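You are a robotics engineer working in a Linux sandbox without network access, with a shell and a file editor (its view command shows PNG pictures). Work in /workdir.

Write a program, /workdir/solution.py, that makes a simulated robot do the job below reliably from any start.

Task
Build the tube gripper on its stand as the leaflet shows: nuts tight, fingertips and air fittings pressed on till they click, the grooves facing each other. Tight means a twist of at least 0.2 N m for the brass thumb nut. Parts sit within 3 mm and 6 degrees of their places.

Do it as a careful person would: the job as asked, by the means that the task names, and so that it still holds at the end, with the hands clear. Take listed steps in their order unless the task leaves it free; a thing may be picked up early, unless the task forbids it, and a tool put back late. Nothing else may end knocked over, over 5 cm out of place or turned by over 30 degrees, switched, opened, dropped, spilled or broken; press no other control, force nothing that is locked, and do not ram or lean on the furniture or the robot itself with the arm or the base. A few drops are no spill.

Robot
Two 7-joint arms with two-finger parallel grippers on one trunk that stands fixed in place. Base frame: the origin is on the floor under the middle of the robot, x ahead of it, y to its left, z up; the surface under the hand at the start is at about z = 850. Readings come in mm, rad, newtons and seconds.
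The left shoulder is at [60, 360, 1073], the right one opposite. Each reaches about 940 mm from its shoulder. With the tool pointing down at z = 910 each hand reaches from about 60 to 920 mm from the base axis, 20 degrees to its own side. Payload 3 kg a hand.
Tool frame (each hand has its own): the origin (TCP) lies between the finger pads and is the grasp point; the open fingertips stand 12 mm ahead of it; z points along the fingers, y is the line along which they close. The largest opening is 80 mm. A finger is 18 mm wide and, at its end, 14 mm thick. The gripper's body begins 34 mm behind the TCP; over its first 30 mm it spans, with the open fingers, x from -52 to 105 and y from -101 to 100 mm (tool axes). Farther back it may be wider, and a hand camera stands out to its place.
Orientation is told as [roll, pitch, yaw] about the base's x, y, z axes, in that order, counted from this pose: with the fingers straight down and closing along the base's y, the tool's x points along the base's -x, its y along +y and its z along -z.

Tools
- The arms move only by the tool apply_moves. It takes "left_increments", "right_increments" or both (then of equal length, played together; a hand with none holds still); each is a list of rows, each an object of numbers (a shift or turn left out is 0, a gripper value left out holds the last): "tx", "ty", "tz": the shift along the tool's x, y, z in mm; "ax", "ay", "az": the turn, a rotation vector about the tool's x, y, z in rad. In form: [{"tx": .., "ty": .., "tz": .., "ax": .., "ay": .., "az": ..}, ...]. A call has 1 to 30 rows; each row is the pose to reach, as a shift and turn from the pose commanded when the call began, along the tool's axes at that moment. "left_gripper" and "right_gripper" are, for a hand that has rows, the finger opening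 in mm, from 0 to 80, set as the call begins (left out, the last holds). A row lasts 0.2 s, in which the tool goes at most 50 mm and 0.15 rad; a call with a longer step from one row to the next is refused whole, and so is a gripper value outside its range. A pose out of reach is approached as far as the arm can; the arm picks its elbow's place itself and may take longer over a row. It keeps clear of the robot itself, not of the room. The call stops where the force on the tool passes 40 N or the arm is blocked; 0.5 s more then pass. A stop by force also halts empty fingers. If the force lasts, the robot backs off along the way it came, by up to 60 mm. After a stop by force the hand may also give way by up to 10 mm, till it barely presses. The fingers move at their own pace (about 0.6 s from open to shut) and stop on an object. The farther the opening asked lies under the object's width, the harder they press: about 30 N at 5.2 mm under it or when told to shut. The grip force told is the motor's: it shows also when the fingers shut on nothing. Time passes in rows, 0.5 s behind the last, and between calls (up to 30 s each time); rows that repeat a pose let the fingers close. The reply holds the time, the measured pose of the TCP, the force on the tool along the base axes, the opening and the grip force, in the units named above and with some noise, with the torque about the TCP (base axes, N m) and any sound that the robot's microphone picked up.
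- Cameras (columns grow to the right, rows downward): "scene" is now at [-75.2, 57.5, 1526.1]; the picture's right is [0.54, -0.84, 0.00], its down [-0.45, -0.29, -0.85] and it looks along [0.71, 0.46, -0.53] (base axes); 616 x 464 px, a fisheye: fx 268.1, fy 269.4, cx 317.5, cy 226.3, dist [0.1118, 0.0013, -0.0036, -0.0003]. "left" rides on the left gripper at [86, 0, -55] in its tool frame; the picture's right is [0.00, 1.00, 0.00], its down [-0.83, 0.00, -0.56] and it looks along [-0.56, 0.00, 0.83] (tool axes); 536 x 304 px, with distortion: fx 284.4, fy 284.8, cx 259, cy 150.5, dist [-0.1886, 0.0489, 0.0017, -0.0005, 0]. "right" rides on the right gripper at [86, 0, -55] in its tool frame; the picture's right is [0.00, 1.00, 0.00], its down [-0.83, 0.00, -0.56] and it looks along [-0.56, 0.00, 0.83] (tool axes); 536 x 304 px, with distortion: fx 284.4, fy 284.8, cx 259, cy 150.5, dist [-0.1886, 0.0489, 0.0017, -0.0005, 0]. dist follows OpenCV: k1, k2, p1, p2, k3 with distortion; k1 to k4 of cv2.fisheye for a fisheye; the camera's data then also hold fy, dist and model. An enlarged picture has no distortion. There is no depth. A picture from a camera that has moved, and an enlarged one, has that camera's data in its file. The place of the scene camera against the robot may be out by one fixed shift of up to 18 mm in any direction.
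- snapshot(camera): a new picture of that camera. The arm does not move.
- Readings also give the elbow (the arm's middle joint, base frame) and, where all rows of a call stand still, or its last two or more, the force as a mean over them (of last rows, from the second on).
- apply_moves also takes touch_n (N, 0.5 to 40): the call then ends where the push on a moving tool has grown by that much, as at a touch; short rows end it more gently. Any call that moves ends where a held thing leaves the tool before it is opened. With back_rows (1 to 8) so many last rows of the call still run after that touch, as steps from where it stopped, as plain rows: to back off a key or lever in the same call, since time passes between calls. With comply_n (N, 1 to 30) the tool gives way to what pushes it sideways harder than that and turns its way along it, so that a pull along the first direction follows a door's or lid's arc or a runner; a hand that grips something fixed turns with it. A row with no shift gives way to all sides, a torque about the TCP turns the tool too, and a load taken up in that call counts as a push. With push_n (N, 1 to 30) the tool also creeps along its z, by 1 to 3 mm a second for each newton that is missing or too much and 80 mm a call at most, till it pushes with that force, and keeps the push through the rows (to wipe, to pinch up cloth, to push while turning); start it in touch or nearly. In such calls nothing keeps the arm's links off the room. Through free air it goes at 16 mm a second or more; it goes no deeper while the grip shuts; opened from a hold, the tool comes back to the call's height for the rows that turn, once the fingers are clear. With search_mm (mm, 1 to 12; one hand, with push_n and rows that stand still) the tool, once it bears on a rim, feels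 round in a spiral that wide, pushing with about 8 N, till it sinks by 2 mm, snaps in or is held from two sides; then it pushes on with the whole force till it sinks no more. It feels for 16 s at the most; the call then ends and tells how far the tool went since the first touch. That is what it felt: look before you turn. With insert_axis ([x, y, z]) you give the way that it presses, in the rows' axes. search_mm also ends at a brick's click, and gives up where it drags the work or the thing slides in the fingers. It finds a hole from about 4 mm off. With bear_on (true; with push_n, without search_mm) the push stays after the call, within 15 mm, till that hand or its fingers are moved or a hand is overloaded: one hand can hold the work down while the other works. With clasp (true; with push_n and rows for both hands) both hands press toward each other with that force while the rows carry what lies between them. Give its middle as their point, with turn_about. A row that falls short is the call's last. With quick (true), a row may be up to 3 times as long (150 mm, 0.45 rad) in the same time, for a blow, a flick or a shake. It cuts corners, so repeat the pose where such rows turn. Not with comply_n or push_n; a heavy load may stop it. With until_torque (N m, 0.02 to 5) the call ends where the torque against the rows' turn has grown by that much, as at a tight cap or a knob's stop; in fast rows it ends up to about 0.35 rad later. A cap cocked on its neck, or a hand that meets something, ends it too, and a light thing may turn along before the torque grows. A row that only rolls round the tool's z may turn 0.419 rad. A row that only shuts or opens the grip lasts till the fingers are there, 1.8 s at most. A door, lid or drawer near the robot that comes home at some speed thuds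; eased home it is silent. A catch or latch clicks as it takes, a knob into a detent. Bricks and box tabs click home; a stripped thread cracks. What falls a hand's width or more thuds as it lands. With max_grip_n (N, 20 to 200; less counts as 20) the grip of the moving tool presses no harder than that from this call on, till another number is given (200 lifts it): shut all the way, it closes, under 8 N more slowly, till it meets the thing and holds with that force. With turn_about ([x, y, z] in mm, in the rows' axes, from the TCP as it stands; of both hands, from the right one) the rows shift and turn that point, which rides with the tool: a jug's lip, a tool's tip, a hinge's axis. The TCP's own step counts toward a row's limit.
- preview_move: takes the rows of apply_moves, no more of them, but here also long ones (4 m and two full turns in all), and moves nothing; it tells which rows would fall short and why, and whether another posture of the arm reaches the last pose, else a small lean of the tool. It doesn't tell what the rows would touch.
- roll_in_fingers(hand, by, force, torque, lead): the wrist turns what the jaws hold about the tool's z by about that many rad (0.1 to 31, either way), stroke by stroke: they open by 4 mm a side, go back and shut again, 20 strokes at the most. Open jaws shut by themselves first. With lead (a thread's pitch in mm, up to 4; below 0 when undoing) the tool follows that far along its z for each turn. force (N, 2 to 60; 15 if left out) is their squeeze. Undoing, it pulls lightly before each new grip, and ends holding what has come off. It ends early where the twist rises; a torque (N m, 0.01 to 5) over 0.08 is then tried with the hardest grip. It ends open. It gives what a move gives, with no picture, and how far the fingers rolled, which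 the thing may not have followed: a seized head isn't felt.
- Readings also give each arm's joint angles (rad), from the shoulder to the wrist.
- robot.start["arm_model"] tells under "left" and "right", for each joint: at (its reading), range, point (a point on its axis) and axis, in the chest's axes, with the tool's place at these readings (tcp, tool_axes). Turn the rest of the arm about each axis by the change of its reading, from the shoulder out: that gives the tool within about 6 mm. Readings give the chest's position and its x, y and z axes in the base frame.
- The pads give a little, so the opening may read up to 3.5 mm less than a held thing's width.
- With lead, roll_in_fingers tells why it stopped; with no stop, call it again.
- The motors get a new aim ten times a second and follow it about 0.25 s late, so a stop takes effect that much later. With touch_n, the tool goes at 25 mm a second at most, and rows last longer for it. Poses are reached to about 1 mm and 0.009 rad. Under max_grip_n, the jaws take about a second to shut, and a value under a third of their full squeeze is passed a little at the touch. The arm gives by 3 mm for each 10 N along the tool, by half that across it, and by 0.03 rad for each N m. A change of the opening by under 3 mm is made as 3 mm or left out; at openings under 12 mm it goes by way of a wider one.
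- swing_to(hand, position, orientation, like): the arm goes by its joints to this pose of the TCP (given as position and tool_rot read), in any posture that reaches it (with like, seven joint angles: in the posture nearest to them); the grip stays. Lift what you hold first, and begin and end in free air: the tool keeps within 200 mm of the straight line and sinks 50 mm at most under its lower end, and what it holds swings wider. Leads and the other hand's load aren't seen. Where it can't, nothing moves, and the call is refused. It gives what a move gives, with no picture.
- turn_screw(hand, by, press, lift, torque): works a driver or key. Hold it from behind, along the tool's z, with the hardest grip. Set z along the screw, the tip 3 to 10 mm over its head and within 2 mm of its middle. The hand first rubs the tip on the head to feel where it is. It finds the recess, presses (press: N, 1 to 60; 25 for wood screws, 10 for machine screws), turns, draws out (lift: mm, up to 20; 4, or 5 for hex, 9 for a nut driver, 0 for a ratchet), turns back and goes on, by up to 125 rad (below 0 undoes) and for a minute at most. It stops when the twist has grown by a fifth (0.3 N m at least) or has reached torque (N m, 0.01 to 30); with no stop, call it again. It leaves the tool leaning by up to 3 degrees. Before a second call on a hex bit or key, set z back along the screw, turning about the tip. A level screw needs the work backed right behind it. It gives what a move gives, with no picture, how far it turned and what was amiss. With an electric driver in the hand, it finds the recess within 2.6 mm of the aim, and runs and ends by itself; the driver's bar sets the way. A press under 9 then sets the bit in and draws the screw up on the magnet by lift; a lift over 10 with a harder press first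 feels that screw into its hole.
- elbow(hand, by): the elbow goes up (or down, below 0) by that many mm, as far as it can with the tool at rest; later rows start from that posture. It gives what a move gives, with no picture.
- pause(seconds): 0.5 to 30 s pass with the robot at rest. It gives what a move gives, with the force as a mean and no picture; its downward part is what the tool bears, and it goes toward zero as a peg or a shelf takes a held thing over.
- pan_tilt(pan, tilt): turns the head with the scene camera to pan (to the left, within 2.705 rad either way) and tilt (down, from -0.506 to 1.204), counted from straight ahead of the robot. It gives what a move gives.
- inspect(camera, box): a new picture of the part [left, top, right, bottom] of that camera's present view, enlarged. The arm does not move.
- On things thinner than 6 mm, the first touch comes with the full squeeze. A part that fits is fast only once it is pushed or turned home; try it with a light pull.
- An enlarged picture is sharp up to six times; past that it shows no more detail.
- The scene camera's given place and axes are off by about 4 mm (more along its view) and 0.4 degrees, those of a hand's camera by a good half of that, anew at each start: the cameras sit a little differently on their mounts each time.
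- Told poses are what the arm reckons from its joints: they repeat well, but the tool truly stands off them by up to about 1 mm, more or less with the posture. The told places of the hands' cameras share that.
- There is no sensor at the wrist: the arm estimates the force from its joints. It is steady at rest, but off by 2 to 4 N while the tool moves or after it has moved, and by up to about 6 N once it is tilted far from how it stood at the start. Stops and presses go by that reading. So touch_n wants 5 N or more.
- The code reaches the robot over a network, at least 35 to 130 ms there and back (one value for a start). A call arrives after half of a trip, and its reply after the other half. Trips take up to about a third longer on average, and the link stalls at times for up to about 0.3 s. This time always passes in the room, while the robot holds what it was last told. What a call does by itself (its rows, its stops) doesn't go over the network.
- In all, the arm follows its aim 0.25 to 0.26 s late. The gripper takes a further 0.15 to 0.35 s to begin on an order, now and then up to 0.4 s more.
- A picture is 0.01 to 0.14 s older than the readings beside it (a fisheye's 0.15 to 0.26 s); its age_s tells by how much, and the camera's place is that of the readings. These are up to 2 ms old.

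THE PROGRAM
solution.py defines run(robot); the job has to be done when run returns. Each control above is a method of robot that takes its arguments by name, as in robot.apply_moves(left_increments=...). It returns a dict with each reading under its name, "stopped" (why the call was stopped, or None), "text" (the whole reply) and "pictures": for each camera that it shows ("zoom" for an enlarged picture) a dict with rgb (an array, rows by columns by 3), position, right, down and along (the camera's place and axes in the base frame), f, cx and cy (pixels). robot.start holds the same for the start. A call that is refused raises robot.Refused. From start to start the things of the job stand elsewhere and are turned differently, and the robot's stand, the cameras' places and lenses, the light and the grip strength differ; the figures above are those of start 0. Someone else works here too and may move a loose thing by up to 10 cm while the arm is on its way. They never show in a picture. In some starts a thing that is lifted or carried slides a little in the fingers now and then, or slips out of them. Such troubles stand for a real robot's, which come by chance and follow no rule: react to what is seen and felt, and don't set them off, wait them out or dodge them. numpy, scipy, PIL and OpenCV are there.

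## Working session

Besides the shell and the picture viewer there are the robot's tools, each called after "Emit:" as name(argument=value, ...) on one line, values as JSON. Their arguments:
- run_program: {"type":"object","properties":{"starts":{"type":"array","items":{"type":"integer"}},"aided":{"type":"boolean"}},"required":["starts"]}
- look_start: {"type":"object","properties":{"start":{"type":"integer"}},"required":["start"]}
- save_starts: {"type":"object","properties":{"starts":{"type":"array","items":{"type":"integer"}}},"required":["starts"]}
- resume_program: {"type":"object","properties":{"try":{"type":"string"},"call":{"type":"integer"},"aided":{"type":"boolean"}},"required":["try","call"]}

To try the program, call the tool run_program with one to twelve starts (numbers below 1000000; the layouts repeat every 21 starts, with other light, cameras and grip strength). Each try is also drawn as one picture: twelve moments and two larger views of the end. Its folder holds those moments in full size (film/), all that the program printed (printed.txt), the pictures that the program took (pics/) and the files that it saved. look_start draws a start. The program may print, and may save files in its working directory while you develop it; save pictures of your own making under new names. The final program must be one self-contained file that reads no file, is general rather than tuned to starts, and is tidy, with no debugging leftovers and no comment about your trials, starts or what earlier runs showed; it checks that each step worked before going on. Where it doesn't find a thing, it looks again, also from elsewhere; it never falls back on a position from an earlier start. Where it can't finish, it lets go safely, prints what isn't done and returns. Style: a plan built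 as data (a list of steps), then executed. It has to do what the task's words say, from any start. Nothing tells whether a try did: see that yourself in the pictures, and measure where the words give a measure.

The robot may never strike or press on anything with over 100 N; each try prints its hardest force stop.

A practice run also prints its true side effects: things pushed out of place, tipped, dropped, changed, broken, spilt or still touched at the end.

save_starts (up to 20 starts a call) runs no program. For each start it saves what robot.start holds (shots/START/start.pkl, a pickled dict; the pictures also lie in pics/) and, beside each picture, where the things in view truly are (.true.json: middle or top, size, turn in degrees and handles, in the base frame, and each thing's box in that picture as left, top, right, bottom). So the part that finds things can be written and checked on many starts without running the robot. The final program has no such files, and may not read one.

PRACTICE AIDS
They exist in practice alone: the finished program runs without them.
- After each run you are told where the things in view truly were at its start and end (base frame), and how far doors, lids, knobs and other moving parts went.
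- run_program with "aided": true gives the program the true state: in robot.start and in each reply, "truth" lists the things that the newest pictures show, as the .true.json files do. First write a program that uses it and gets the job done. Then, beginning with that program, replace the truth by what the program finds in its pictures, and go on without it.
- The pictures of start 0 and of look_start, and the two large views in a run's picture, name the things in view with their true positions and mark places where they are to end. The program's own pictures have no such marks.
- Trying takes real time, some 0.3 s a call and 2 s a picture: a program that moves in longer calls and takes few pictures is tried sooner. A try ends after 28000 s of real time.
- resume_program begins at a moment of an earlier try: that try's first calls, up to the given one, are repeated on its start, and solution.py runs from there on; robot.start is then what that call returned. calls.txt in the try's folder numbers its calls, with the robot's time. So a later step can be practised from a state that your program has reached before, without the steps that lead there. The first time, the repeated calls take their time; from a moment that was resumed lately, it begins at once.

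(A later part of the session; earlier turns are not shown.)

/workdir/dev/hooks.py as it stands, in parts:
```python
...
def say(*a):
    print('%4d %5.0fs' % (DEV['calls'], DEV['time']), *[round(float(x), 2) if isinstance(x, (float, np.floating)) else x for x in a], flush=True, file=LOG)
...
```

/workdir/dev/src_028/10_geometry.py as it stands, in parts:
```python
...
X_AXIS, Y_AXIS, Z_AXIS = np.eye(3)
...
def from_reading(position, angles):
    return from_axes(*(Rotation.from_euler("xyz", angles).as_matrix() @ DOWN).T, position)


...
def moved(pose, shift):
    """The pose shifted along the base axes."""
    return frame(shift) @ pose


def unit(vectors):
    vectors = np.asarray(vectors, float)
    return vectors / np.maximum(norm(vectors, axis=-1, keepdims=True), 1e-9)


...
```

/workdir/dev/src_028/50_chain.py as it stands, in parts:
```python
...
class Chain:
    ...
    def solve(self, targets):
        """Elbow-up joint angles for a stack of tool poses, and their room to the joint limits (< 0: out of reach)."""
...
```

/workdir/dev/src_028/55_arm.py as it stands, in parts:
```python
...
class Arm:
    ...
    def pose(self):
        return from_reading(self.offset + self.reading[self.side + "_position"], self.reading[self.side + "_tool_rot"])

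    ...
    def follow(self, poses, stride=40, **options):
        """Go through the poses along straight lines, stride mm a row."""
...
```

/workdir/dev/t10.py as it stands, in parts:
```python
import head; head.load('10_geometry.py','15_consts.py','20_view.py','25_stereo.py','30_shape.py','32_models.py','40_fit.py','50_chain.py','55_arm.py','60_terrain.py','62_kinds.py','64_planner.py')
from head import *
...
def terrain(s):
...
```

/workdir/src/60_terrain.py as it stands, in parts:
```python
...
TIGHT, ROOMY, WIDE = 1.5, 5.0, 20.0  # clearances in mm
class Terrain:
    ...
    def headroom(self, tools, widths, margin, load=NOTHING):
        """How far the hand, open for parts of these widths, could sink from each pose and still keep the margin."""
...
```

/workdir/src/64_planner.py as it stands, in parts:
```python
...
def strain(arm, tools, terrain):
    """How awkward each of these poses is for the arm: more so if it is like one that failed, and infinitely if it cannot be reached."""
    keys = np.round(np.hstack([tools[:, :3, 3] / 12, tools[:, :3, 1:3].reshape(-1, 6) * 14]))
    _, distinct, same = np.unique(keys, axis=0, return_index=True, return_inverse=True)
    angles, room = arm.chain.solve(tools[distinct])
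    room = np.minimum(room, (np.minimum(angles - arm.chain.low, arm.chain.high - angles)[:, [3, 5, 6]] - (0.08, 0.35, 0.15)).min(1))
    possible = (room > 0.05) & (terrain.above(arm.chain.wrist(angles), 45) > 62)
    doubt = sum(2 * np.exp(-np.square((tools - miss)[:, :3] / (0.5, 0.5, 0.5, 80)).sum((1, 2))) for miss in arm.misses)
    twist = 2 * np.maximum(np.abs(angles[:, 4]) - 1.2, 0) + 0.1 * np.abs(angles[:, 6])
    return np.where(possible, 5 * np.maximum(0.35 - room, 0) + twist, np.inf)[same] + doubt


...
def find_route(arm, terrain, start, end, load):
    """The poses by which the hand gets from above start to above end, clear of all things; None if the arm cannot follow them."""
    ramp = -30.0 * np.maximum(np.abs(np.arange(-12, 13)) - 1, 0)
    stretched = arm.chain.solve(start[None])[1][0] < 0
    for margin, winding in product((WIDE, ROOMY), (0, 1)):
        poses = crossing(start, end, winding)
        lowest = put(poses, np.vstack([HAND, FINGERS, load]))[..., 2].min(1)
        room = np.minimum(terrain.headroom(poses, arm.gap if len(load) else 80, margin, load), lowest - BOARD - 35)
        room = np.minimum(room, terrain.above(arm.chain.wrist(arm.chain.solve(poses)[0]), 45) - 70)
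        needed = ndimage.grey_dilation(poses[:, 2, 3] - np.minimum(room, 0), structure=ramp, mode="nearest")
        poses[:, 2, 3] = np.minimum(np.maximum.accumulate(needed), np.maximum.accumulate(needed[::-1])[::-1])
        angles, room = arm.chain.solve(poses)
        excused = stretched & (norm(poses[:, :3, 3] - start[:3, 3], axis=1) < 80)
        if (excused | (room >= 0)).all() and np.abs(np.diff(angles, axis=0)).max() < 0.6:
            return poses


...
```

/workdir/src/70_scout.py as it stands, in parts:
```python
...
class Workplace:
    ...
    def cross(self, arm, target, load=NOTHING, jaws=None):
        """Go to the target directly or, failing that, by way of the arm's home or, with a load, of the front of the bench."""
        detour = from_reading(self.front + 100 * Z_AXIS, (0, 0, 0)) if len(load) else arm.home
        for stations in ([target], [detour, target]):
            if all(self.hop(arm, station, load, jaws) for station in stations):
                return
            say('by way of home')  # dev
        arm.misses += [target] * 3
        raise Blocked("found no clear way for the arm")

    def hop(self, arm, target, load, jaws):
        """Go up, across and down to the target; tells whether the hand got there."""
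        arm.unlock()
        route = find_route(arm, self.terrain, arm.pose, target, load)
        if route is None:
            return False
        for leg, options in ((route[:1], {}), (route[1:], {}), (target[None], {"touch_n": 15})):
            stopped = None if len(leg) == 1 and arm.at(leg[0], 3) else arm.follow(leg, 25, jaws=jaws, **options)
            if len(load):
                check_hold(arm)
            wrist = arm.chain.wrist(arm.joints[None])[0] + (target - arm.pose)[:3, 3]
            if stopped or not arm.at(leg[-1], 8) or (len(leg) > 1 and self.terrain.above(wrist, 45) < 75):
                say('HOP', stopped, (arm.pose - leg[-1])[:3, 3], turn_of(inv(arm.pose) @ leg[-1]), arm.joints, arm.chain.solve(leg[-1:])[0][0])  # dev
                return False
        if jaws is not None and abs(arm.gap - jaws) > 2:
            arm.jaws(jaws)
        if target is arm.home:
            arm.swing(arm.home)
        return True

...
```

```bash
cd /workdir; cat src/80_job.py
```

```text
# ---------------------------------------------------------------- handling the parts

TOUCH, HARDEST = 7.0, 33.0  # N
TWIST = 0.22  # N m
STROKE = 1.8  # rad by which the hand turns a nut between two grips


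@dataclass(eq=False)
class Step:
    name: str
    kind: Kind
    place: np.ndarray  # in the stand's frame
    fix: str = ""  # "screw" or "press", if the part has to be made fast
    early_from: np.ndarray = None  # if given, the part that lies there is only brought into the open for now

    @property
    def early(self):
        return self.early_from is not None


class Job(Workplace):
    def __init__(self, robot):
        super().__init__(robot)
        self.slid_to = []  # where parts were meant to get to by sliding

    def early_steps(self):
        """Steps for the parts that seem to lie where the growing gripper may wall them in, or where they are in the hand's way."""
        steps = []
        for step in {step.kind.name: step for step in PLAN[1:]}.values():
            for merit, spot in self.likely_spots(step.kind):
                behind, aside, _ = spot - self.work[:3, 3]
                awkward = (abs(aside) < 190 and 20 < behind < 220) or self.in_the_way(step.kind, spot)
                if merit > 0.4 and awkward and all(norm(spot - other.early_from) > 15 for other in steps):
                    steps.append(replace(step, name=f"{step.kind.name} into the open", early_from=spot))
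        return steps

    def in_the_way(self, kind, middle):
        """Whether this is a sensor that stands right before the stand, where the hand may have to lean with an air fitting."""
        behind, aside, _ = middle - self.work[:3, 3]
        return kind is SENSOR and middle[2] > BOARD + 11 and abs(aside) < 70 and -170 < behind < -50

    def do(self, step):
        """Get a part to where the step wants it and make it fast, starting over whenever something turns out otherwise."""
        shape, hint = step.kind.shape, step.early_from
        for arm in self.arms:
            arm.clicked, arm.misses = False, []
        for _ in range(16):
            try:
                if self.work_lost:
                    self.find_work()
                pose = self.advance(step, hint)
                hint = put(pose, shape.middle)
                if self.arrived(step, pose):
                    return self.remap(hint) if step.early else self.finish(step)
            except Astray as astray:
                say('ASTRAY', astray.args)  # dev
                hint = self.terrain.under(astray.args[0], shape.radius / 2)
            except Blocked:
                say('BLOCKED'); checkpoint(self, 'blocked')  # dev
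                if any(arm.holding for arm in self.arms):
                    raise
        raise Stuck(f"could not fit the {step.kind.name}")

    def advance(self, step, hint):
        """Find a part for the step and bring it one move nearer to its place; gives its pose then."""
        kind, place = step.kind, self.work @ step.place
        if hint is not None and norm((hint - put(place, kind.shape.middle))[:2]) < 15 and self.check_seat(step):
            return self.work @ step.place
        for pose in self.sightings(kind, hint):
            if self.arrived(step, pose):
                return pose
            move = choose_move(self.arms, self.terrain, kind, pose, place, self.free_spots(kind), step.early)
            if move is not None:
                show_move(kind, move)  # dev
                return self.carry_out(step, move)
            say('NO MOVE'); checkpoint(self, 'nomove', step, pose)  # dev
            if np.isfinite(seat_costs(self.arms, self.terrain, kind, place).min()):
                for way in self.ways_out(kind, pose):
                    with suppress(Blocked):
                        return self.slide(kind, pose, way)
            for spot in (put(pose, kind.shape.middle), place[:3, 3]):
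                self.remap(spot)

    def ways_out(self, kind, pose):
        """Shifts along the ground for a part that no hand can take: first those not yet tried that lead to where one can."""
        def rank(way):
            tried = sum(norm(put(pose, kind.shape.middle) + way - goal) < 12 for goal in self.slid_to)
            return tried, np.isinf(take_costs(self.arms, self.terrain, kind, moved(pose, 1.5 * way)).min())

        return sorted(self.terrain.open_ways(put(pose, kind.shape.corners), 20 + kind.shape.radius / 2, self.front)[:6], key=rank)

    def arrived(self, step, pose):
        """Whether a part at this pose is in the step's place or, for an early step, where the finished gripper leaves it easy to take."""
        if not step.early:
            return self.seated(step, pose)
        self.map_ground(FINISHED)
        cost = (take_costs(self.arms, self.terrain, step.kind, pose) + step.kind.grasps[2]).min()
        self.map_ground()
        say('future cost', cost)  # dev
        return cost < 3 and not self.in_the_way(step.kind, put(pose, step.kind.shape.middle))

    def finish(self, step):
        """Make the seated part fast, and count it as a piece of the work."""
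        if step.fix == "screw":
            self.tighten(step)
        if step.fix == "press":
            self.press(step)
        self.built = self.built.joined(step.kind.shape, step.place)
        self.map_ground()

    def carry_out(self, step, move):
        """Make the move, or put the part back if it cannot be made; gives the part's pose then."""
        with suppress(Blocked):
            self.take(step.kind, move)
            if not move.final:
                return self.put_down(step.kind, move, move.target)
            if self.install(step, move):
                return self.work @ step.place
        say('PUT BACK', move.arm.holding)  # dev
        if not move.arm.holding:
            return move.source
        move.arm.misses.append(move.target @ move.grasp)
        return self.put_back(step.kind, move)

    def seated(self, step, pose):
        """Whether a part at this pose is in the step's place, made fast or not."""
        kind, off = step.kind, inv(self.work @ step.place) @ pose
        shift = put(off, kind.shape.middle) - kind.shape.middle
        turn = np.arccos(min(off[2, 2], 1)) if kind.round else norm(turn_of(off))
        return norm(shift - np.clip(shift[2], 0, kind.proud) * Z_AXIS) < 2.5 and turn < 0.1

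    def take(self, kind, move):
        """Look at the part once more from just above it, and grip it."""
        arm, shape, pose = move.arm, kind.shape, move.source
        tool, middle = pose @ move.grasp, put(pose, shape.middle)
        over = unit(Z_AXIS - tool[2, 1] * tool[:3, 1]) * max(put(pose, shape.corners)[:, 2].max() - tool[2, 3] + 20, 20)
        self.travel(arm, moved(tool, over), jaws=move.width + SPARE)
        views = [self.look(arm, middle, shape.radius + 8)]
        guesses = nudged(shape, pose, 3 * np.eye(3)[:2])
        fit = best_fit(shape, guesses, views, slack=(2, 2, 1.5, 0.01, 0.01, 0.1), reaches=FINE)
        show('pregrasp', kind, fit, views, pose)  # dev
        arm.misses.append(tool)
        if fit.share * fit.hue < 0.42:
            raise Astray(middle)
        tool = fit.pose @ move.grasp
        arm.settle(moved(tool, over))
        arm.follow([tool], 5, touch_n=TOUCH)
        miss = (inv(tool) @ arm.pose)[:3, 3]
        if norm(miss) < 2.5:
            arm.jaws(0)
        say('descent', arm.reading['stopped'], miss, 'gap', arm.gap, move.width)  # dev
        move.grasp = move.grasp @ frame(miss * (1, 0, 1))
        if not arm.holding or abs(arm.gap - move.width) > 4:
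            self.let_go(kind, move)
            raise Astray(middle)
        arm.misses.pop()

    def check_grasp(self, kind, move):
        """Correct the grasp to how the camera shows the part in the hand now."""
        check_hold(move.arm)
        tool, shape = move.arm.pose, kind.shape
        pose = tool @ inv(move.grasp)
        views = [self.look(move.arm, put(pose, shape.middle), shape.radius + 5)]
        _, y, z = tool[:3, :3].T
        firm = moved(pose, np.outer((-1.5, 0, 1.5, 3), z))
        slipped = [*moved(pose, np.outer((-3, 4.5, 6, 7.5, 9, 10.5), z)), *nudged(shape, pose, turns=[0.08 * y, 0.16 * y])]
        fit, other = (best_fit(shape, guesses, views, slack=(0.6, 1, 0.8, 0.02, 0.035, 0.02), axes=tool[:3, :3], reaches=FINE[1:]) for guesses in (firm, slipped))
        if other.share > fit.share + 0.08:
            fit = other
        show('in hand', kind, fit, views, pose)  # dev
        if fit.sure:
            move.grasp = inv(fit.pose) @ tool

    def put_down(self, kind, move, pose):
        """Set the part down at that pose and let go; gives its pose then."""
        self.travel(move.arm, moved(pose @ move.grasp, 15 * Z_AXIS), put(inv(move.grasp), kind.shape.points))
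        self.check_grasp(kind, move)
        move.arm.follow([pose @ move.grasp], 3, touch_n=TOUCH)
        return self.let_go(kind, move)

    def put_back(self, kind, move):
        """Set the part down where it was taken or, failing that, on a free spot; gives its pose then."""
        poses = np.concatenate([kind.resting(round_the_clock(8) @ move.source, spot) for spot in self.free_spots(kind)] + [move.source[None]])
        tools = poses @ move.grasp
        costs = strain(move.arm, tools, self.terrain) + np.maximum(-self.terrain.headroom(tools, move.width, TIGHT), 0)
        for pose in (move.source, *poses[np.argsort(costs)[:4]]):
            with suppress(Blocked):
                return self.put_down(kind, move, pose)
        raise Stuck(f"could not put the {kind.name} down")

    def let_go(self, kind, move):
        """Open the hand and lift it clear; gives the part's pose."""
        arm = move.arm
        pose = arm.pose @ inv(move.grasp)
        arm.jaws(move.width + SPARE)
        arm.lift(max(put(pose, kind.shape.corners)[:, 2].max() - arm.pose[2, 3], 0) + 25)
        return pose

    def hover(self, kind, pose, spot, way, gap):
        """Bring the fingertips, gap apart, over a spot at the part, from which they can go on along the way; gives the arm and its pose there."""
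        choice = choose_touch(self.arms, self.terrain, spot, pose[:3, 2], way)
        if choice is None:
            raise Blocked(f"could not get at the {kind.name}")
        arm, tool = choice
        self.travel(arm, moved(tool, ((kind.top(pose) - spot)[2] + 12) * Z_AXIS), jaws=gap)
        return arm, tool

    def touch(self, kind, pose, way, gap):
        """Put the fingertips, gap apart, on top of the part, so that they can follow it along the way; gives the arm."""
        arm, tool = self.hover(kind, pose, kind.top(pose), way, gap)
        arm.settle(moved(tool, 6 * Z_AXIS))
        felt = arm.follow([moved(tool, -(kind.proud + 7) * Z_AXIS)], 2, touch_n=TOUCH)
        say('touch', arm.side, felt, (arm.pose - tool)[:3, 3], 'slant', np.degrees(np.arccos(min(1, -tool[2, 2]))), 'heading', np.degrees(heading(-tool[:3, 0])), arm.push)  # dev
        if not felt or arm.pose[2, 3] > tool[2, 3] + 4:
            arm.misses.append(tool)
            arm.lift(30)
            raise Astray(put(pose, kind.shape.middle))
        return arm

    def slide(self, kind, pose, way):
        """Slide a part that no hand can take along the way, a small one under the fingertips and a large one before them; gives its pose then."""
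        if kind.shape.radius < 25:
            arm = self.touch(kind, pose, way, 7)
            arm.follow([moved(arm.pose, way)], 3, push_n=TOUCH)
        else:
            arm, tool = self.hover(kind, pose, kind.behind(pose, way), way, 0)
            arm.follow([tool, moved(tool, way), moved(tool, 0.9 * way)], 4, touch_n=2 * TOUCH)
        say('dragged', way, arm.reading['stopped'])  # dev
        self.slid_to.append(put(pose, kind.shape.middle) + way)
        arm.lift(kind.shape.radius / 2 + 20)
        return moved(pose, 0.7 * way)

    def sight_work(self, view):
        """Correct the pose of the work from this view; tells whether it is about where it was."""
        guesses = nudged(self.built, on_board(self.work), 2 * np.eye(3)[:2])
        fit = best_fit(self.built, guesses, [view], slack=(2, 2, 0.6, 0.001, 0.001, 0.02), reaches=FINE[:-1])
        show('work', replace(STAND, shape=self.built), fit, [view], self.work)  # dev
        if fit.sure:
            self.work = fit.pose
            self.map_ground()
        return fit.sure

    def install(self, step, move):
        """Set the held part in its place and let go; tells whether it went in, and still holds it if not."""
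        kind, arm = step.kind, move.arm
        place = inv(self.work) @ move.target
        for _ in range(3):
            home = self.line_up(kind, move, place)
            if home is None:
                return False
            checkpoint(self, 'over', step, move, None, home)  # dev
            if self.lower(kind, arm, home):
                self.let_go(kind, move)
                if step.fix == "press" or self.shows_seated(step, arm):
                    return True
                raise Astray(put(move.target, kind.shape.middle))
        return False

    def line_up(self, kind, move, place):
        """Sight the work past the held part and bring the part over its place; gives the hand's pose with the part home, if it can take it."""
        arm, shape, held = move.arm, kind.shape, inv(move.grasp)
        load, target = put(held, shape.points), self.work @ place
        aside = 0.8 * shape.radius * np.sign(put(held, shape.middle)[1] + 1e-3) * Y_AXIS
        posts = moved(target @ move.grasp @ frame(np.outer((1, -1, 0), aside)), (kind.entry + 10) * Z_AXIS)
        beside = posts[np.isinf(strain(arm, posts, self.terrain)).argmin()]
        beside[2, 3] -= min(self.terrain.headroom(beside[None], move.width, ROOMY, load)[0], 0)
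        self.travel(arm, beside, load)
        view = arm.look(put(target, kind.entry * Z_AXIS), max(45, shape.radius))
        view.blinds += shape.solids_at(arm.pose @ held)
        if not self.sight_work(view):
            self.work_lost = True
            return None
        arm.follow([moved(self.work @ place @ move.grasp, (arm.pose - target @ move.grasp)[2, 3] * Z_AXIS)], 15)
        self.check_grasp(kind, move)
        home = self.work @ place @ move.grasp
        say('room', self.terrain.headroom(moved(home, 2.5 * circle(8)), move.width, 0).max())  # dev
        if self.terrain.headroom(moved(home, 2.5 * circle(8)), move.width, 0).max() < -kind.proud - 3:
            return None
        arm.settle(moved(home, (kind.entry + 3) * Z_AXIS))
        return home

    def lower(self, kind, arm, home):
        """Lower the hand towards home, feeling round if the part rests on a rim; tells whether it went in."""
        def is_in():
            check_hold(arm)
            return arm.pose[2, 3] - home[2, 3] < max(kind.proud + 2.5, 4.5)

        arm.follow([moved(home, -2 * Z_AXIS)], 2, touch_n=TOUCH)
        say('lower', arm.reading['stopped'], (arm.pose - home)[:3, 3], arm.reading[arm.side + '_wrist_force'])  # dev
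        if not is_in():
            arm.rows([np.eye(4)] * 3, push_n=11, search_mm=4, insert_axis=(-arm.pose[2, :3]).tolist())
            say('search', (arm.pose - home)[:3, 3], arm.reading['text'].split(']')[-1].replace('\n', ' | ')[:250])  # dev
        return is_in()

    def shows_seated(self, step, arm):
        """Whether the arm's camera shows a part in the step's place."""
        kind, shape = step.kind, step.kind.shape
        seat = moved(step.place, kind.proud * Z_AXIS)
        view = arm.look(put(self.work @ seat, shape.middle), max(45, shape.radius + 10))
        pads, view.blinds = view.blinds, view.blinds + shape.solids_at(self.work @ seat)
        self.sight_work(view)
        view.blinds, seat = pads + self.built.solids_at(self.work), self.work @ seat
        guesses = nudged(shape, seat, [2 * Z_AXIS, 4 * Z_AXIS])
        fit = best_fit(shape, guesses, [view], slack=(0.3, 0.3, 2, 0.03, 0.03, 0.03), reaches=FINE[1:])
        show('seat', step.kind, fit, [view], self.work @ step.place)  # dev
        return fit.sure and self.seated(step, fit.pose)

    def check_seat(self, step):
        """Whether a look from either of two sides shows a part in the step's place."""
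        shape = step.kind.shape
        arm, other_side = self.approach(put(self.work @ step.place, shape.middle), shape.radius, 175 + 1.3 * shape.radius, WIDE)
        if arm is None:
            return False
        if self.shows_seated(step, arm):
            return True
        self.travel(arm, other_side)
        return self.shows_seated(step, arm)

    def press(self, step):
        """Push the part home under the shut fingertips, harder and harder, till it clicks."""
        kind = step.kind
        for _ in range(3):
            if any(arm.clicked for arm in self.arms):
                return
            arm = self.touch(kind, moved(self.work @ step.place, kind.proud * Z_AXIS), -kind.proud * Z_AXIS, 0)
            arm.misses.append(arm.pose)
            top = arm.pose  # dev
            for _ in range(14):
                if arm.clicked or arm.push > HARDEST or arm.rows([frame(-2 * arm.pose[2, :3])] * 3):
                    break
                say('push', (arm.pose - top)[:3, 3], arm.reading[arm.side + '_wrist_force'], arm.reading.get('heard'))  # dev
            arm.lift(45)
        if not any(arm.clicked for arm in self.arms) and not self.check_seat(step):
            raise Astray(put(self.work @ step.place, kind.shape.middle))

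    def tighten(self, step):
        """Turn the nut down, in strokes that keep the hand clear of the finger, till it sinks no more and stands the twist."""
        shape, place = step.kind.shape, self.work @ step.place
        starts = place @ frame(20 * Z_AXIS) @ round_the_clock(2) @ spin(Y_AXIS, np.pi) @ spin(Z_AXIS, -STROKE / 2)
        sweep = spin(Z_AXIS, np.linspace(0, STROKE, 7))
        arm, start = min(product(self.arms, starts), key=lambda option: strain(option[0], option[1] @ sweep, self.terrain).max()
                         + 5 * (self.terrain.headroom(option[1] @ sweep, 25, TIGHT).min() < 0) + norm(option[0].pose - option[1]) / 200)
        self.travel(arm, moved(start, 25 * Z_AXIS), jaws=34)
        arm.follow([start], 4, touch_n=TOUCH)
        pose = moved(place, step.kind.proud * Z_AXIS)
        for count in range(12):
            arm.settle(start)
            views = [arm.look(put(pose, shape.middle), 22)]
            guesses = nudged(shape, pose, [1.5 * Z_AXIS] + [4 * Z_AXIS] * (count == 0))
            fit = best_fit(shape, guesses, views, slack=(0.02, 1, 2, 0.01, 0.01, 0.01), axes=start[:3, :3], reaches=FINE[1:])
            show('nut', step.kind, fit, views, pose)  # dev
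            if not fit.sure:
                break
            sunk, pose = pose[2, 3] - fit.pose[2, 3], fit.pose
            down = count > 0 and sunk < 0.45 and pose[2, 3] - place[2, 3] < 2.5
            if down and any(self.stroke(arm, pace=0.1, until_torque=TWIST) for _ in range(4)):
                return arm.lift(30)
            for _ in range(4):
                self.stroke(arm)
        arm.misses.append(start)
        arm.lift(30)
        raise Astray(put(place, shape.middle))

    def stroke(self, arm, **options):
        """Grip the nut, turn it, let go and turn back; tells whether the turn was stopped."""
        start = arm.pose
        arm.jaws(0)
        stopped = arm.roll(STROKE, **options)
        if options: say('proof', stopped, turn_of(inv(start) @ arm.pose)[2])  # dev
        arm.jaws(34)
        arm.roll(turn_of(inv(arm.pose) @ start)[2])
        return stopped

    def clear_off(self):
        """Set down whatever a hand still holds, and bring both hands home."""
        for arm in self.arms:
            with suppress(Stuck, self.robot.Refused):
                if arm.holding:
                    arm.follow([moved(arm.pose, (TABLE - arm.pose[2, 3]) * Z_AXIS)], 5, touch_n=TOUCH)
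                    arm.jaws(arm.gap + SPARE)
                self.park(arm)


def on_body(x, y, z, turn=0):
    """A place told in the body's frame, in the frame of the stand."""
    return frame((x, y - 3.5, z + 16.5), turn * Z_AXIS)


PLAN = [
    Step("body on the stand", BODY, on_body(0, 0, 0)),
    Step("right finger", FINGER_KIND, on_body(11, 16, 46.8)),
    Step("left finger", FINGER_KIND, on_body(-11, 16, 46.8, np.pi)),
    Step("right thumb nut", NUT, on_body(58, 16, 56), "screw"),
    Step("left thumb nut", NUT, on_body(-58, 16, 56), "screw"),
    Step("right fingertip", TIP, on_body(13.1, 16, 89), "press"),
    Step("left fingertip", TIP, on_body(-13.1, 16, 89, np.pi), "press"),
    Step("right air fitting", FITTING, on_body(18, -26, 9), "press"),
    Step("left air fitting", FITTING, on_body(-18, -26, 9), "press"),
    Step("right jaw sensor", SENSOR, on_body(54, -26, 4)),
    Step("left jaw sensor", SENSOR, on_body(-54, -26, 4)),
]
FINISHED = reduce(lambda shape, step: shape.joined(step.kind.shape, step.place), PLAN, STAND.shape)


def run(robot):
    robot = Counted(robot)  # dev
    job, left = Job(robot), list(PLAN)
    try:
        job.prepare()
        left = job.early_steps() + left
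        while left:
            checkpoint(job, 'step', len(PLAN) - len(left))  # dev
            say('=====', left[0].name)  # dev
            try:
                job.do(left[0])
            except Stuck:
                say('FAILED', left[0].name)  # dev
                if not left[0].early:
                    raise
                job.clear_off()
            left.pop(0)
    except (Stuck, robot.Refused) as trouble:
        print("Stopped:", trouble)
        checkpoint(job, 'stuck'); keep('stuck', job)  # dev
    job.clear_off()
    print("Not done: " + ", ".join(step.name for step in left) if left else "The gripper is built.")
```

```bash
cd /workdir; cat src/00_head.py src/15_consts.py src/50_chain.py src/55_arm.py; cat dev/e.sh; cat dev/off.py
```

```text
"""Builds the tube gripper on its stand.

The hand cameras map the bench by stereo and find each part by fitting a model of its edges. A planner picks the arm and
the grasp, and puts a part down on the way where it has to be turned or passed on. Lengths are in mm, angles in rad.
"""
from contextlib import suppress
from dataclasses import dataclass, replace
from functools import cached_property, reduce
from itertools import islice, product

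import cv2
import numpy as np
from numpy.lib.stride_tricks import sliding_window_view
from numpy.linalg import inv, norm
from scipy import ndimage
from scipy.linalg import block_diag
from scipy.spatial import ConvexHull, cKDTree
from scipy.spatial.transform import Rotation
COLOURS = {  # lowest and highest hue (degrees), saturation and value
    "orange": ((5, 0.5, 0.15), (31, 1, 1)),
    "yellow": ((31, 0.45, 0.1), (85, 1, 1)),
    "green": ((120, 0.13, 0.15), (190, 0.7, 0.8)),
    "blue": ((200, 0.34, 0.1), (240, 1, 1)),
    "metal": ((0, 0, 0.2), (360, 0.3, 1)),
    "dark": ((0, 0, 0), (360, 0.4, 0.55)),
}
TABLE, BOARD = 851.0, 859.0  # heights of the bench and of the kit's board, as the arms reckon them
CAMERA = from_axes((0, 1, 0), (-0.8268, 0, -0.5625), (-0.5625, 0, 0.8268), (85.7, 0, -55.2))  # in the tool's frame
# ---------------------------------------------------------------- arm kinematics

class Chain:
    """One arm's joints, from the model that the robot tells at the start."""

    REST = np.array([0.0, 0.1, 0.0, 2.0, 0.0, 1.1, 0.0])
    PULL = np.array([0.3, 0.0, 1.0, 0.0, 0.15, 0.0, 0.0])
    BENT_ELBOW, BENT_WRIST = 0.62, -0.3

    def __init__(self, model, chest):
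        self.at = np.array(model["at"])
        self.low, self.high = np.array(model["range"]).T
        self.low[[3, 5]] = self.BENT_ELBOW, self.BENT_WRIST
        self.points = put(chest, model["point"])
        self.axes = unit(model["axis"]) @ chest[:3, :3].T
        self.tool = chest @ from_axes(*model["tool_axes"], model["tcp"])
        self.shoulder = self.points[0]
        self.crosses = np.cross(np.eye(3), self.axes[:, None])

    def forward(self, angles):
        """Tool poses, joint points and joint axes for a stack of joint angles."""
        carry = np.tile(np.eye(4), (len(angles), 1, 1))
        points, axes = [], []
        for joint, cross in enumerate(self.crosses):
            points.append(put(carry, self.points[joint]))
            axes.append(carry[:, :3, :3] @ self.axes[joint])
            change = (angles[:, joint] - self.at[joint])[:, None, None]
            step = np.tile(np.eye(4), (len(angles), 1, 1))
            step[:, :3, :3] += np.sin(change) * cross + (1 - np.cos(change)) * (cross @ cross)
            step[:, :3, 3] = self.points[joint] - step[:, :3, :3] @ self.points[joint]
            carry = carry @ step
        return carry @ self.tool, np.stack(points, 1), np.stack(axes, 1)

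    def wrist(self, angles):
        """Points along the wrist and the forearm, which bulges to one side, for a stack of joint angles."""
        _, points, axes = self.forward(angles)
        along = [points[:, 5] + share * (points[:, 3] - points[:, 5]) for share in (0, 0.3, 0.6)]
        return np.stack(along + [point - 70 * axes[:, 5] for point in along[:2]], 1)

    def solve(self, targets):
        """Elbow-up joint angles for a stack of tool poses, and their room to the joint limits (< 0: out of reach)."""
        angles = np.tile(self.REST, (len(targets), 1))
        away = targets[:, :3, 3] - self.shoulder
        angles[:, 0] = np.arctan2(away[:, 1], away[:, 0]) * self.axes[0, 2]
        for _ in range(24):
            tools, points, axes = self.forward(angles)
            twist = np.swapaxes(tools[:, :3, :3], 1, 2) @ targets[:, :3, :3]
            twist = np.arctan2(twist[:, 1, 0] - twist[:, 0, 1], twist[:, 0, 0] + twist[:, 1, 1])
            angles[:, 6] += twist * np.sign((axes[:, 6] * tools[:, :3, 2]).sum(1))
            error = np.hstack([(targets - tools)[:, :3, 3] / 300, np.cross(tools[:, :3, 2], targets[:, :3, 2])])
            jacobian = np.concatenate([np.cross(axes, tools[:, None, :3, 3] - points) / 300, axes], 2)
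            pull = 0.4 * self.PULL * (self.REST - angles)
            gram = np.swapaxes(jacobian, 1, 2) @ jacobian + 1e-3 * np.eye(6)
            rest = error - (pull[:, None] @ jacobian)[:, 0]
            step = pull + (jacobian @ np.linalg.solve(gram, rest[..., None]))[..., 0]
            angles += step / np.maximum(1, np.abs(step).max(1, keepdims=True) / 0.4)
            angles[:, :6] = np.clip(angles[:, :6], self.low[:6], self.high[:6])
        middle = (self.low[6] + self.high[6]) / 2
        angles[:, 6] = (angles[:, 6] - middle + np.pi) % (2 * np.pi) - np.pi + middle
        room = np.minimum(angles - self.low, self.high - angles).min(1)
        return angles, np.where(norm(error, axis=1) < 0.008, room, -1.0)
# ---------------------------------------------------------------- one arm with its hand and camera

class Arm:
    def __init__(self, robot, side):
        start = robot.start
        self.robot, self.side, self.reading = robot, side, start
        self.chain = Chain(start["arm_model"][side], from_axes(*start["chest axes"], start["chest position"]))
        self.lens = start["pictures"][side]
        self.offset, self.correction = np.zeros(3), np.eye(4)
        self.clicked, self.misses = False, []  # in the present step: whether a click was heard, and the poses at which something failed
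        self.home = from_reading((420, np.sign(self.chain.shoulder[1]) * 470, 1200), (0, 0, 0))

    @property
    def pose(self):
        return from_reading(self.offset + self.reading[self.side + "_position"], self.reading[self.side + "_tool_rot"])

    @property
    def gap(self):
        return self.reading[self.side + "_finger_gap"]

    @property
    def joints(self):
        return np.array(self.reading[self.side + "_joint angles"])

    @property
    def push(self):
        """The force with which the hand bears down."""
        return self.reading[self.side + "_wrist_force"][2]

    @property
    def holding(self):
        return self.gap > 4 and self.reading[self.side + "_grasp_force"] > 10

    def at(self, pose, within):
        """Whether the hand is within so many mm of the pose, and turned to match."""
        miss = inv(self.pose) @ pose
        return norm(miss[:3, 3]) < within and norm(turn_of(miss)) < within / 50

    def rows(self, steps, jaws=None, **options):
        """Play one call of steps, each a pose in the tool's present frame; tells why it was stopped, if it was."""
        rows = [dict(zip(("tx", "ty", "tz", "ax", "ay", "az"), [*step[:3, 3].tolist(), *turn_of(step).tolist()])) for step in steps]
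        if jaws is not None:
            options[self.side + "_gripper"] = float(np.clip(jaws, 0, 80))
        self.reading = self.robot.apply_moves(**{self.side + "_increments": rows}, **options)
        self.clicked |= any(sound in self.reading["text"].partition("heard:")[2] for sound in ("snap", "click"))
        return self.reading["stopped"]

    def follow(self, poses, stride=40, **options):
        """Go through the poses along straight lines, stride mm a row."""
        route = [self.pose]
        for pose in poses:
            step = inv(route[-1]) @ pose
            count = int(max(norm(step[:3, 3]) / stride, norm(turn_of(step)) / 0.13)) + 1
            route.extend(between(route[-1], pose, np.arange(1, count + 1) / count))
        route = np.array(route + route[-1:])
        for first in range(0, len(route) - 1, 22):
            stopped = self.rows(inv(route[first]) @ route[first + 1:first + 23], **options)
            if stopped:
                return stopped

    def settle(self, pose):
        """Go to a pose near by, and make up for what the arm falls short of it."""
        for _ in range(3):
            if self.follow([pose], 15) or self.at(pose, 0.3):
                break

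    def lift(self, height):
        self.follow([moved(self.pose, height * Z_AXIS)], 15)

    def jaws(self, gap):
        self.rows([np.eye(4)] * 3, gap)

    def roll(self, angle, pace=0.38, **options):
        """Turn the hand about its own axis, by pace a row."""
        count = int(abs(angle) / pace) + 1
        return self.rows(spin(Z_AXIS, angle * np.arange(1, count + 1) / count), **options)

    def swing(self, pose):
        """Go to the pose by the joints, which also brings them back to their easiest posture."""
        like = self.chain.solve(pose[None])[0][0]
        if np.abs(self.joints - like).max() > 0.4 or not self.at(pose, 10):
            with suppress(self.robot.Refused):
                self.robot.swing_to(hand=self.side, position=pose[:3, 3].tolist(), orientation=to_angles(pose).tolist(), like=like.tolist())
            self.reading = self.robot.pause(seconds=0.5)
            say('swung', self.side, self.joints)  # dev

    def unlock(self):
        """Bend the elbow again if it has been stretched straight."""
        if self.joints[3] < 0.45:
            say('HOP unlock', self.joints)  # dev
            self.swing(moved(self.pose, 40 * unit(self.chain.shoulder - self.pose[:3, 3]) + 15 * Z_AXIS))

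    def picture(self, middle, zoom):
        """An enlarged picture of the camera's view about that pixel."""
        size = np.array(self.lens["rgb"].shape[1::-1])
        half = size / 2 / np.clip(zoom, 1, 6)
        middle = np.clip(middle, half, size - half)
        box = np.concatenate([middle - half, middle + half]).round().astype(int).tolist()
        picture = self.robot.inspect(camera=self.side, box=box)["pictures"]["zoom"]
        self.offset = self.offset + picture["position"] - put(self.pose, CAMERA[:3, 3])
        return View(picture, self.correction, pads_shape(self.gap).solids_at(self.pose))

    def look(self, point, radius):
        """An enlarged picture of what lies within radius of the point."""
        local = put(inv(self.pose @ CAMERA @ self.correction), point)
        flat = local[:2] / local[2]
        bend = 1 + self.lens["dist"][0] * (flat @ flat) + self.lens["dist"][1] * (flat @ flat) ** 2
        middle = self.lens["f"] * bend * flat + (self.lens["cx"], self.lens["cy"])
        return self.picture(middle, self.lens["rgb"].shape[0] / 2 / (self.lens["f"] * radius / local[2]))

    def calibrate(self):
        """Find how the camera sits on its mount from where it sees the hand's own pads; tells whether it saw them well."""
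        self.correction = np.eye(4)
        self.jaws(80)
        views = [self.look(put(self.pose, (0, side * 45, 1)), 16) for side in (-1, 1)]
        for view in views:
            view.pose, view.blinds = CAMERA, ()
        pads = pads_shape(self.gap)
        guesses = frame(np.array(list(product((-4.5, -1.5, 1.5, 4.5), (-4.5, -1.5, 1.5, 4.5), range(-9, 10, 3)))) @ CAMERA[:3, :3].T)
        fit = best_fit(pads, guesses, views, slack=(3, 3, 3, 0.003, 0.003, 0.003))
        say('calibrate', fit.share)  # dev
        if fit.sure:
            self.correction = inv(fit.pose @ CAMERA) @ CAMERA
        return fit.share > 0.72
#!/bin/bash
# runs an edit script from stdin with sub/span at hand
cd /workdir/dev && { echo 'from ed import *'; cat; } | python -
import sys, pickle, numpy as np
OFFLINE = True
exec(compile(open('/workdir/solution.py').read(), 'solution.py', 'exec'))
def load(path):
    what, a, S = pickle.load(open('/workdir/runs/' + path, 'rb'))
    return job_from(S, None), a
KINDS = {k.name: k for k in (BODY, FINGER_KIND, NUT, TIP, FITTING, SENSOR)}
def loadfit(path):
    what, name, pose, prior, small, _ = pickle.load(open('/workdir/runs/' + path, 'rb'))
    return KINDS[name], pose, prior, [view_from(t) for t in small]
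def pr(kind, f, tag=''):
    print(tag, 'share %.2f score %.0f col %.2f' % (f.share, f.score, f.colour), put(f.pose, kind.shape.middle).round(1), f.pose[2, :3], 'low %.1f' % put(f.pose, kind.shape.corners)[:, 2].min(), 'yaw %.1f' % np.degrees(heading(f.pose[:3, 0])))
def why(job, step, pose):
    kind = step.kind; G, W, D = kind.grasps; place = job.work @ step.place
    for name, poses, lean, skew in (('take', kind.alike(pose), STEEPEST, .5), ('seat', moved(kind.alike(place), kind.proud * Z_AXIS), kind.lean, .05)):
        c = hand_costs(job.arms, job.terrain, kind, poses, lean, skew)
        for arm, ca in zip(job.arms, c):
            i, j = np.nonzero(np.isfinite(ca)); T = poses[i] @ G[j]
            ang = sorted({(int(round(np.degrees(heading(-t[:3, 0])) / 15) * 15), int(round(np.degrees(np.arccos(min(1, -t[2, 2])) * np.sign(t[2, 0] + 1e-6)) / 5) * 5)) for t in T})
            by = {}
            for h, s in ang: by.setdefault(h, []).append(s)
            print(name, arm.side, len(i), 'min %.1f' % ca.min(), {h: (s[0], s[-1]) for h, s in by.items()} if len(by) < 12 else 'many')
def plan(job, step, pose, early=False):
    spots = job.terrain.free_spots(put(job.board, (-205, 0, 0)) * (1, 0, 1), step.kind.shape.radius)
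    m = choose_move(job.arms, job.terrain, step.kind, pose, job.work @ step.place, islice(spots, 3), early)
    print('none') if m is None else show_move(step.kind, m)
    return m
def detail(job, step, pose, n=14, lean=1.3):
    kind = step.kind; G, W, D = kind.grasps; S = kind.alike(pose); t = job.terrain
    T = (S[:, None] @ G).reshape(-1, 4, 4); Wd = np.tile(W, len(S))
    ok = (-T[:, 2, 2] > np.cos(lean)) & (np.abs(T[:, 2, 1]) < .5); T, Wd = T[ok], Wd[ok]
    f = np.concatenate([t.above(put(T[i:i+200], FINGERS + Wd[i:i+200, None, None] * SPREAD), TIGHT) - TIGHT / 2 for i in range(0, len(T), 200)])
    h = np.concatenate([t.above(put(T[i:i+200], HAND), TIGHT + 7) - (TIGHT + 7) / 2 for i in range(0, len(T), 200)])
    for arm in job.arms:
        keep = np.argsort(-np.minimum(f, h))[:600]
        ang, room = arm.chain.solve(T[keep]); wr = t.above(arm.chain.wrist(ang), 45)
        print(arm.side); c = 0; seen = set()
        for k, a, r, w in zip(keep, ang, room, wr):
            key = (int(round(np.degrees(heading(-T[k][:3, 0])))), int(round(np.degrees(np.arccos(min(1, -T[k][2, 2])) * np.sign(T[k][2, 0] + 1e-6)))))
            if r < 0 or key in seen: continue
            seen.add(key); c += 1
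            print('  head/slant', key, 'w', Wd[k], 'tcp', T[k][:3, 3].round(), 'fingers %.1f hand %.1f room %.2f wrist %.0f' % (f[k], h[k], r, w), a)
            if c >= n: break
```

```bash
cd /workdir; cp -r src dev/src_031; dev/e.sh <<'EOF'
sub('64_planner.py', "stretched = arm.chain.solve(start[None])[1][0] < 0\n", "stretched = arm.chain.solve(start[None])[1][0] < 0.15\n")
sub('64_planner.py', "twist = 2 * np.maximum(np.abs(angles[:, 4]) - 1.2, 0)", "twist = 4 * np.maximum(np.abs(angles[:, 4]) - 1.2, 0)")
sub('70_scout.py', '''        """Go to the target directly or, failing that, by way of the arm's home or, with a load, of the front of the bench."""
        detour = from_reading(self.front + 100 * Z_AXIS, (0, 0, 0)) if len(load) else arm.home
        for stations in ([target], [detour, target]):
            if all(self.hop(arm, station, load, jaws) for station in stations):
                return
            say('by way of home')  # dev
''', '''        """Go to the target directly or, failing that, by way of the arm's home or, with a load, of the front of the bench."""
        detour = from_reading(self.front + 100 * Z_AXIS, (0, 0, 0)) if len(load) else arm.home
        for attempt, stations in enumerate(([target], [detour, target], [detour, target])):
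            if attempt == 2:
                self.draw_in(arm, load)
            if all(self.hop(arm, station, load, jaws) for station in stations):
                return
            say('by way of home')  # dev
''')
sub('70_scout.py', '''    def hop(self, arm, target, load, jaws):
''', '''    def draw_in(self, arm, load):
        """Bring the hand a little nearer to its shoulder, where the arm has more play, rising as far as the things on the way demand."""
        poses = moved(arm.pose, np.outer((20, 40, 60), unit((arm.chain.shoulder - arm.pose[:3, 3]) * (1, 1, 0))))
        rise = max(-self.terrain.headroom(poses, arm.gap, ROOMY, load).min(), 0) * Z_AXIS
        say('HOP draw in', rise)  # dev
        arm.follow([moved(arm.pose, rise), moved(poses[-1], rise)], 10, touch_n=15)

    def hop(self, arm, target, load, jaws):
''')
EOF
python build.py; cat src/10_geometry.py | sed -n 1,74p; cat src/60_terrain.py
```

```text
1944 lines
# ---------------------------------------------------------------- poses (4 x 4 matrices, mm)

DOWN = np.diag([-1.0, 1.0, -1.0])
X_AXIS, Y_AXIS, Z_AXIS = np.eye(3)


def frame(shift=(0, 0, 0), turn=(0, 0, 0)):
    """The pose with this shift and rotation vector; stacks of either give a stack of poses."""
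    shift, turn = np.broadcast_arrays(np.asarray(shift, float), np.asarray(turn, float))
    pose = np.zeros(shift.shape[:-1] + (4, 4))
    pose[..., :3, :3] = Rotation.from_rotvec(turn.reshape(-1, 3).copy()).as_matrix().reshape(shift.shape[:-1] + (3, 3))
    pose[..., :3, 3] = shift
    pose[..., 3, 3] = 1
    return pose


def spin(axis, angle):
    return frame(turn=np.multiply.outer(angle, axis))


def from_axes(x, y, z, origin=(0, 0, 0)):
    u, _, vt = np.linalg.svd(np.column_stack([x, y, z]))
    pose = frame(origin)
    pose[:3, :3] = u @ vt
    return pose


def from_reading(position, angles):
    return from_axes(*(Rotation.from_euler("xyz", angles).as_matrix() @ DOWN).T, position)


def to_angles(pose):
    return Rotation.from_matrix(pose[:3, :3] @ DOWN).as_euler("xyz")


def put(pose, points):
    """Points (n x 3, or one) carried by a pose or by each of a stack of poses."""
    points = np.asarray(points, float)
    origin = pose[..., None, :3, 3] if points.ndim > 1 else pose[..., :3, 3]
    return points @ np.swapaxes(pose[..., :3, :3], -1, -2) + origin


def turn_of(pose):
    turns = Rotation.from_matrix(pose[..., :3, :3].reshape(-1, 3, 3)).as_rotvec()
    return turns.reshape(pose.shape[:-2] + (3,))


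def moved(pose, shift):
    """The pose shifted along the base axes."""
    return frame(shift) @ pose


def unit(vectors):
    vectors = np.asarray(vectors, float)
    return vectors / np.maximum(norm(vectors, axis=-1, keepdims=True), 1e-9)


def between(a, b, share):
    """The pose (or poses) that share of the way from a to b."""
    step = inv(a) @ b
    return a @ frame(np.multiply.outer(share, step[:3, 3]), np.multiply.outer(share, turn_of(step)))


def heading(vector):
    return np.arctan2(vector[1], vector[0])


def tipped_to(pose, own_axis, direction):
    """The pose turned about its origin, by the shortest way, till own_axis lies along direction."""
    axis = pose[:3, :3] @ own_axis
    cross = np.cross(axis, direction)
    result = spin(unit(cross), np.arctan2(norm(cross), axis @ direction)) @ pose
    result[:3, 3] = pose[:3, 3]
    return result
# ---------------------------------------------------------------- what is in the hand's way

SPARE = 10.0  # by how much the jaws open wider than the part
FINGER = skin([((-9, 9), (0, 14 + SPARE / 2), (-6, 12)), ((-10.5, 10.5), (0, 25 + SPARE / 2), (-34, -15))], 6.5)
FINGERS = np.vstack([FINGER, FINGER * (1, -1, 1)])
SPREAD = np.repeat([Y_AXIS, -Y_AXIS], len(FINGER), 0) / 2
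HAND = skin([((-19, 19), (-101, 101), (-60, -34)), ((-25, 25), (-101, 101), (-105, -62)), ((-52, -28), (-15, 15), (-83, -47)),
             ((76, 96), (-15, 15), (-84, -51)), ((96, 110), (-15, 15), (-84, -66)), ((30, 76), (-15, 15), (-100, -73)),
             ((-44, 44), (-44, 44), (-190, -110))], 19)
NOTHING = np.zeros((0, 3))
TIGHT, ROOMY, WIDE = 1.5, 5.0, 20.0  # clearances in mm


class Terrain:
    """Heights over the bench: the known shapes are the ground, and seen points stand for everything else."""

    CELL, CORNER, SIZE = 1.5, np.array([200, -800]), np.array([600, 1200])

    def __init__(self):
        self.points, self.colours = NOTHING, NOTHING
        self.build([])

    def cells(self, points):
        cells = np.clip((points[..., :2] - self.CORNER) / self.CELL + 0.5, 0, self.SIZE - 1).astype(int)
        return cells[..., 0], cells[..., 1]

    def spread(self, heights, margin):
        size = 2 * round(margin / self.CELL) + 1
        return cv2.dilate(heights, cv2.getStructuringElement(cv2.MORPH_ELLIPSE if 3 < size < 20 else cv2.MORPH_RECT, (size, size)))

    def build(self, things):
        """Make the ground from pairs of shape and pose."""
        self.ground, self.maps = np.full(self.SIZE, TABLE, np.float32), {}
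        pieces = [put(pose, piece) for shape, pose in things for piece in shape.pieces]
        for corners in sorted(pieces, key=lambda corners: corners[:, 2].max()):
            outline = cv2.convexHull(np.int32((corners[:, 1::-1] - self.CORNER[::-1]) / self.CELL * 16))
            cv2.fillConvexPoly(self.ground, outline, float(corners[:, 2].max()), shift=4)

    def forget(self, which):
        self.points, self.colours, self.maps = self.points[~which], self.colours[~which], {}

    def add(self, points, colours):
        inside = ((points[:, :2] > self.CORNER) & (points[:, :2] < self.CORNER + self.CELL * self.SIZE)).all(1)
        self.points, self.colours, self.maps = np.vstack([self.points, points[inside]]), np.vstack([self.colours, colours[inside]]), {}

    def rises(self):
        """How high each point stands over the ground about it."""
        return self.points[:, 2] - self.spread(self.ground, 4.5)[self.cells(self.points)]

    def loose(self):
        """Which of the points are neither on the ground nor on the gripper that is being built."""
        rises = self.rises()
        return rises > np.where(self.points[:, 2] - rises > BOARD + 25, 100, 5)

    def heights(self, margin=0):
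        """The highest thing within the margin of each cell; gaps between seen edges count as filled."""
        if not self.maps:
            points = self.points[self.loose()]
            seen = np.full(self.SIZE, TABLE, np.float32)
            np.maximum.at(seen, self.cells(points), points[:, 2])
            tall = np.where(seen > TABLE + 66, seen, np.float32(TABLE))
            filled = [-self.spread(-self.spread(layer, gap), gap) for layer, gap in ((seen, 7), (tall, 30))]
            self.maps[0] = np.maximum(self.ground, self.spread(np.maximum(*filled), 1.5))
        if margin not in self.maps:
            self.maps[margin] = self.spread(self.maps[0], margin)
        return self.maps[margin]

    def above(self, points, margin):
        """How far the lowest of each set of points is above all that lies within the margin."""
        return (points[..., 2] - self.heights(margin)[self.cells(points)]).min(-1, initial=np.inf)

    def headroom(self, tools, widths, margin, load=NOTHING):
        """How far the hand, open for parts of these widths, could sink from each pose and still keep the margin."""
        result = np.zeros(len(tools))
        for first in range(0, len(tools), 200):
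            some = slice(first, first + 200)
            poses, fingers = tools[some], FINGERS + np.broadcast_to(widths, len(tools))[some, None, None] * SPREAD
            groups = (fingers, margin), (load, margin), (HAND, margin + 7)
            result[some] = np.min([self.above(put(poses, points), room) - room / 2 for points, room in groups], 0)
        return result

    def under(self, point, height):
        """The point at that height over the ground under this one."""
        return np.append(point[:2], self.ground[self.cells(point)] + height)

    def levels(self, spot, radius):
        """The heights of the ground about the spot, the widest first."""
        heights, counts = np.unique(self.ground[self.cells(spot + np.vstack([circle(8) * radius, circle(8) * radius / 3]))], return_counts=True)
        return heights[np.argsort(-counts)[:3]]

    def candidates(self, kind, among):
        """Spots where some of those seen points have the colour and the height of that kind of part."""
        rises = self.rises()
        alike = np.any([coloured(self.colours, name) for name in kind.colours.split()], 0)
        points = thinned(self.points[among & alike & (rises > kind.heights[0]) & (rises < kind.heights[1])], 2.5)
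        spots, radius = [], kind.shape.radius
        while len(points):
            counts = neighbours(points[:, :2], points[:, :2], radius)
            if counts.max() < radius / 6:
                break
            group = norm(points[:, :2] - points[counts.argmax(), :2], axis=1) <= radius
            spots.append(np.percentile(points[group], (3, 97), axis=0).mean(0))
            points = points[~group]
        return spots

    def open_ways(self, corners, length, goal):
        """Shifts along the ground for a thing with these corners: first those that take it into the open and towards the goal."""
        ways = circle(16)
        cells = self.cells(corners + length * ways[:, None, None] * np.array([0.2, 0.5, 1])[:, None, None])
        steps = [np.clip(np.abs(self.heights(margin)[cells] - corners[:, 2].min()) - 2, 0, 6) for margin in (0, 0, ROOMY, WIDE)]
        return length * ways[np.argsort(np.mean(steps, (0, 2, 3)) - 0.4 * ways @ unit(goal - corners.mean(0)))]

    def free_spots(self, near, radius):
        """Level places with room round them, the best first."""
        heights = self.heights()
        level = self.spread(heights, 1.5) + self.spread(-heights, 1.5) < 1
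        room = cv2.distanceTransform(np.uint8(level & (heights < BOARD + 1)), cv2.DIST_L2, 5) * self.CELL
        spots = near + np.array(list(product(range(-30, 300, 10), range(-300, 301, 10), [0])))
        spots[:, 2], room = heights[self.cells(spots)], room[self.cells(spots)]
        cost = norm(spots[:, :2] - near[:2], axis=1) / 100 + np.maximum(radius + 50 - room, 0) / 8 + np.where(room > radius + 10, 0, np.inf)
        while np.isfinite(cost.min()):
            spot = spots[cost.argmin()]
            yield spot
            cost[norm(spots - spot, axis=1) < 110] = np.inf
```

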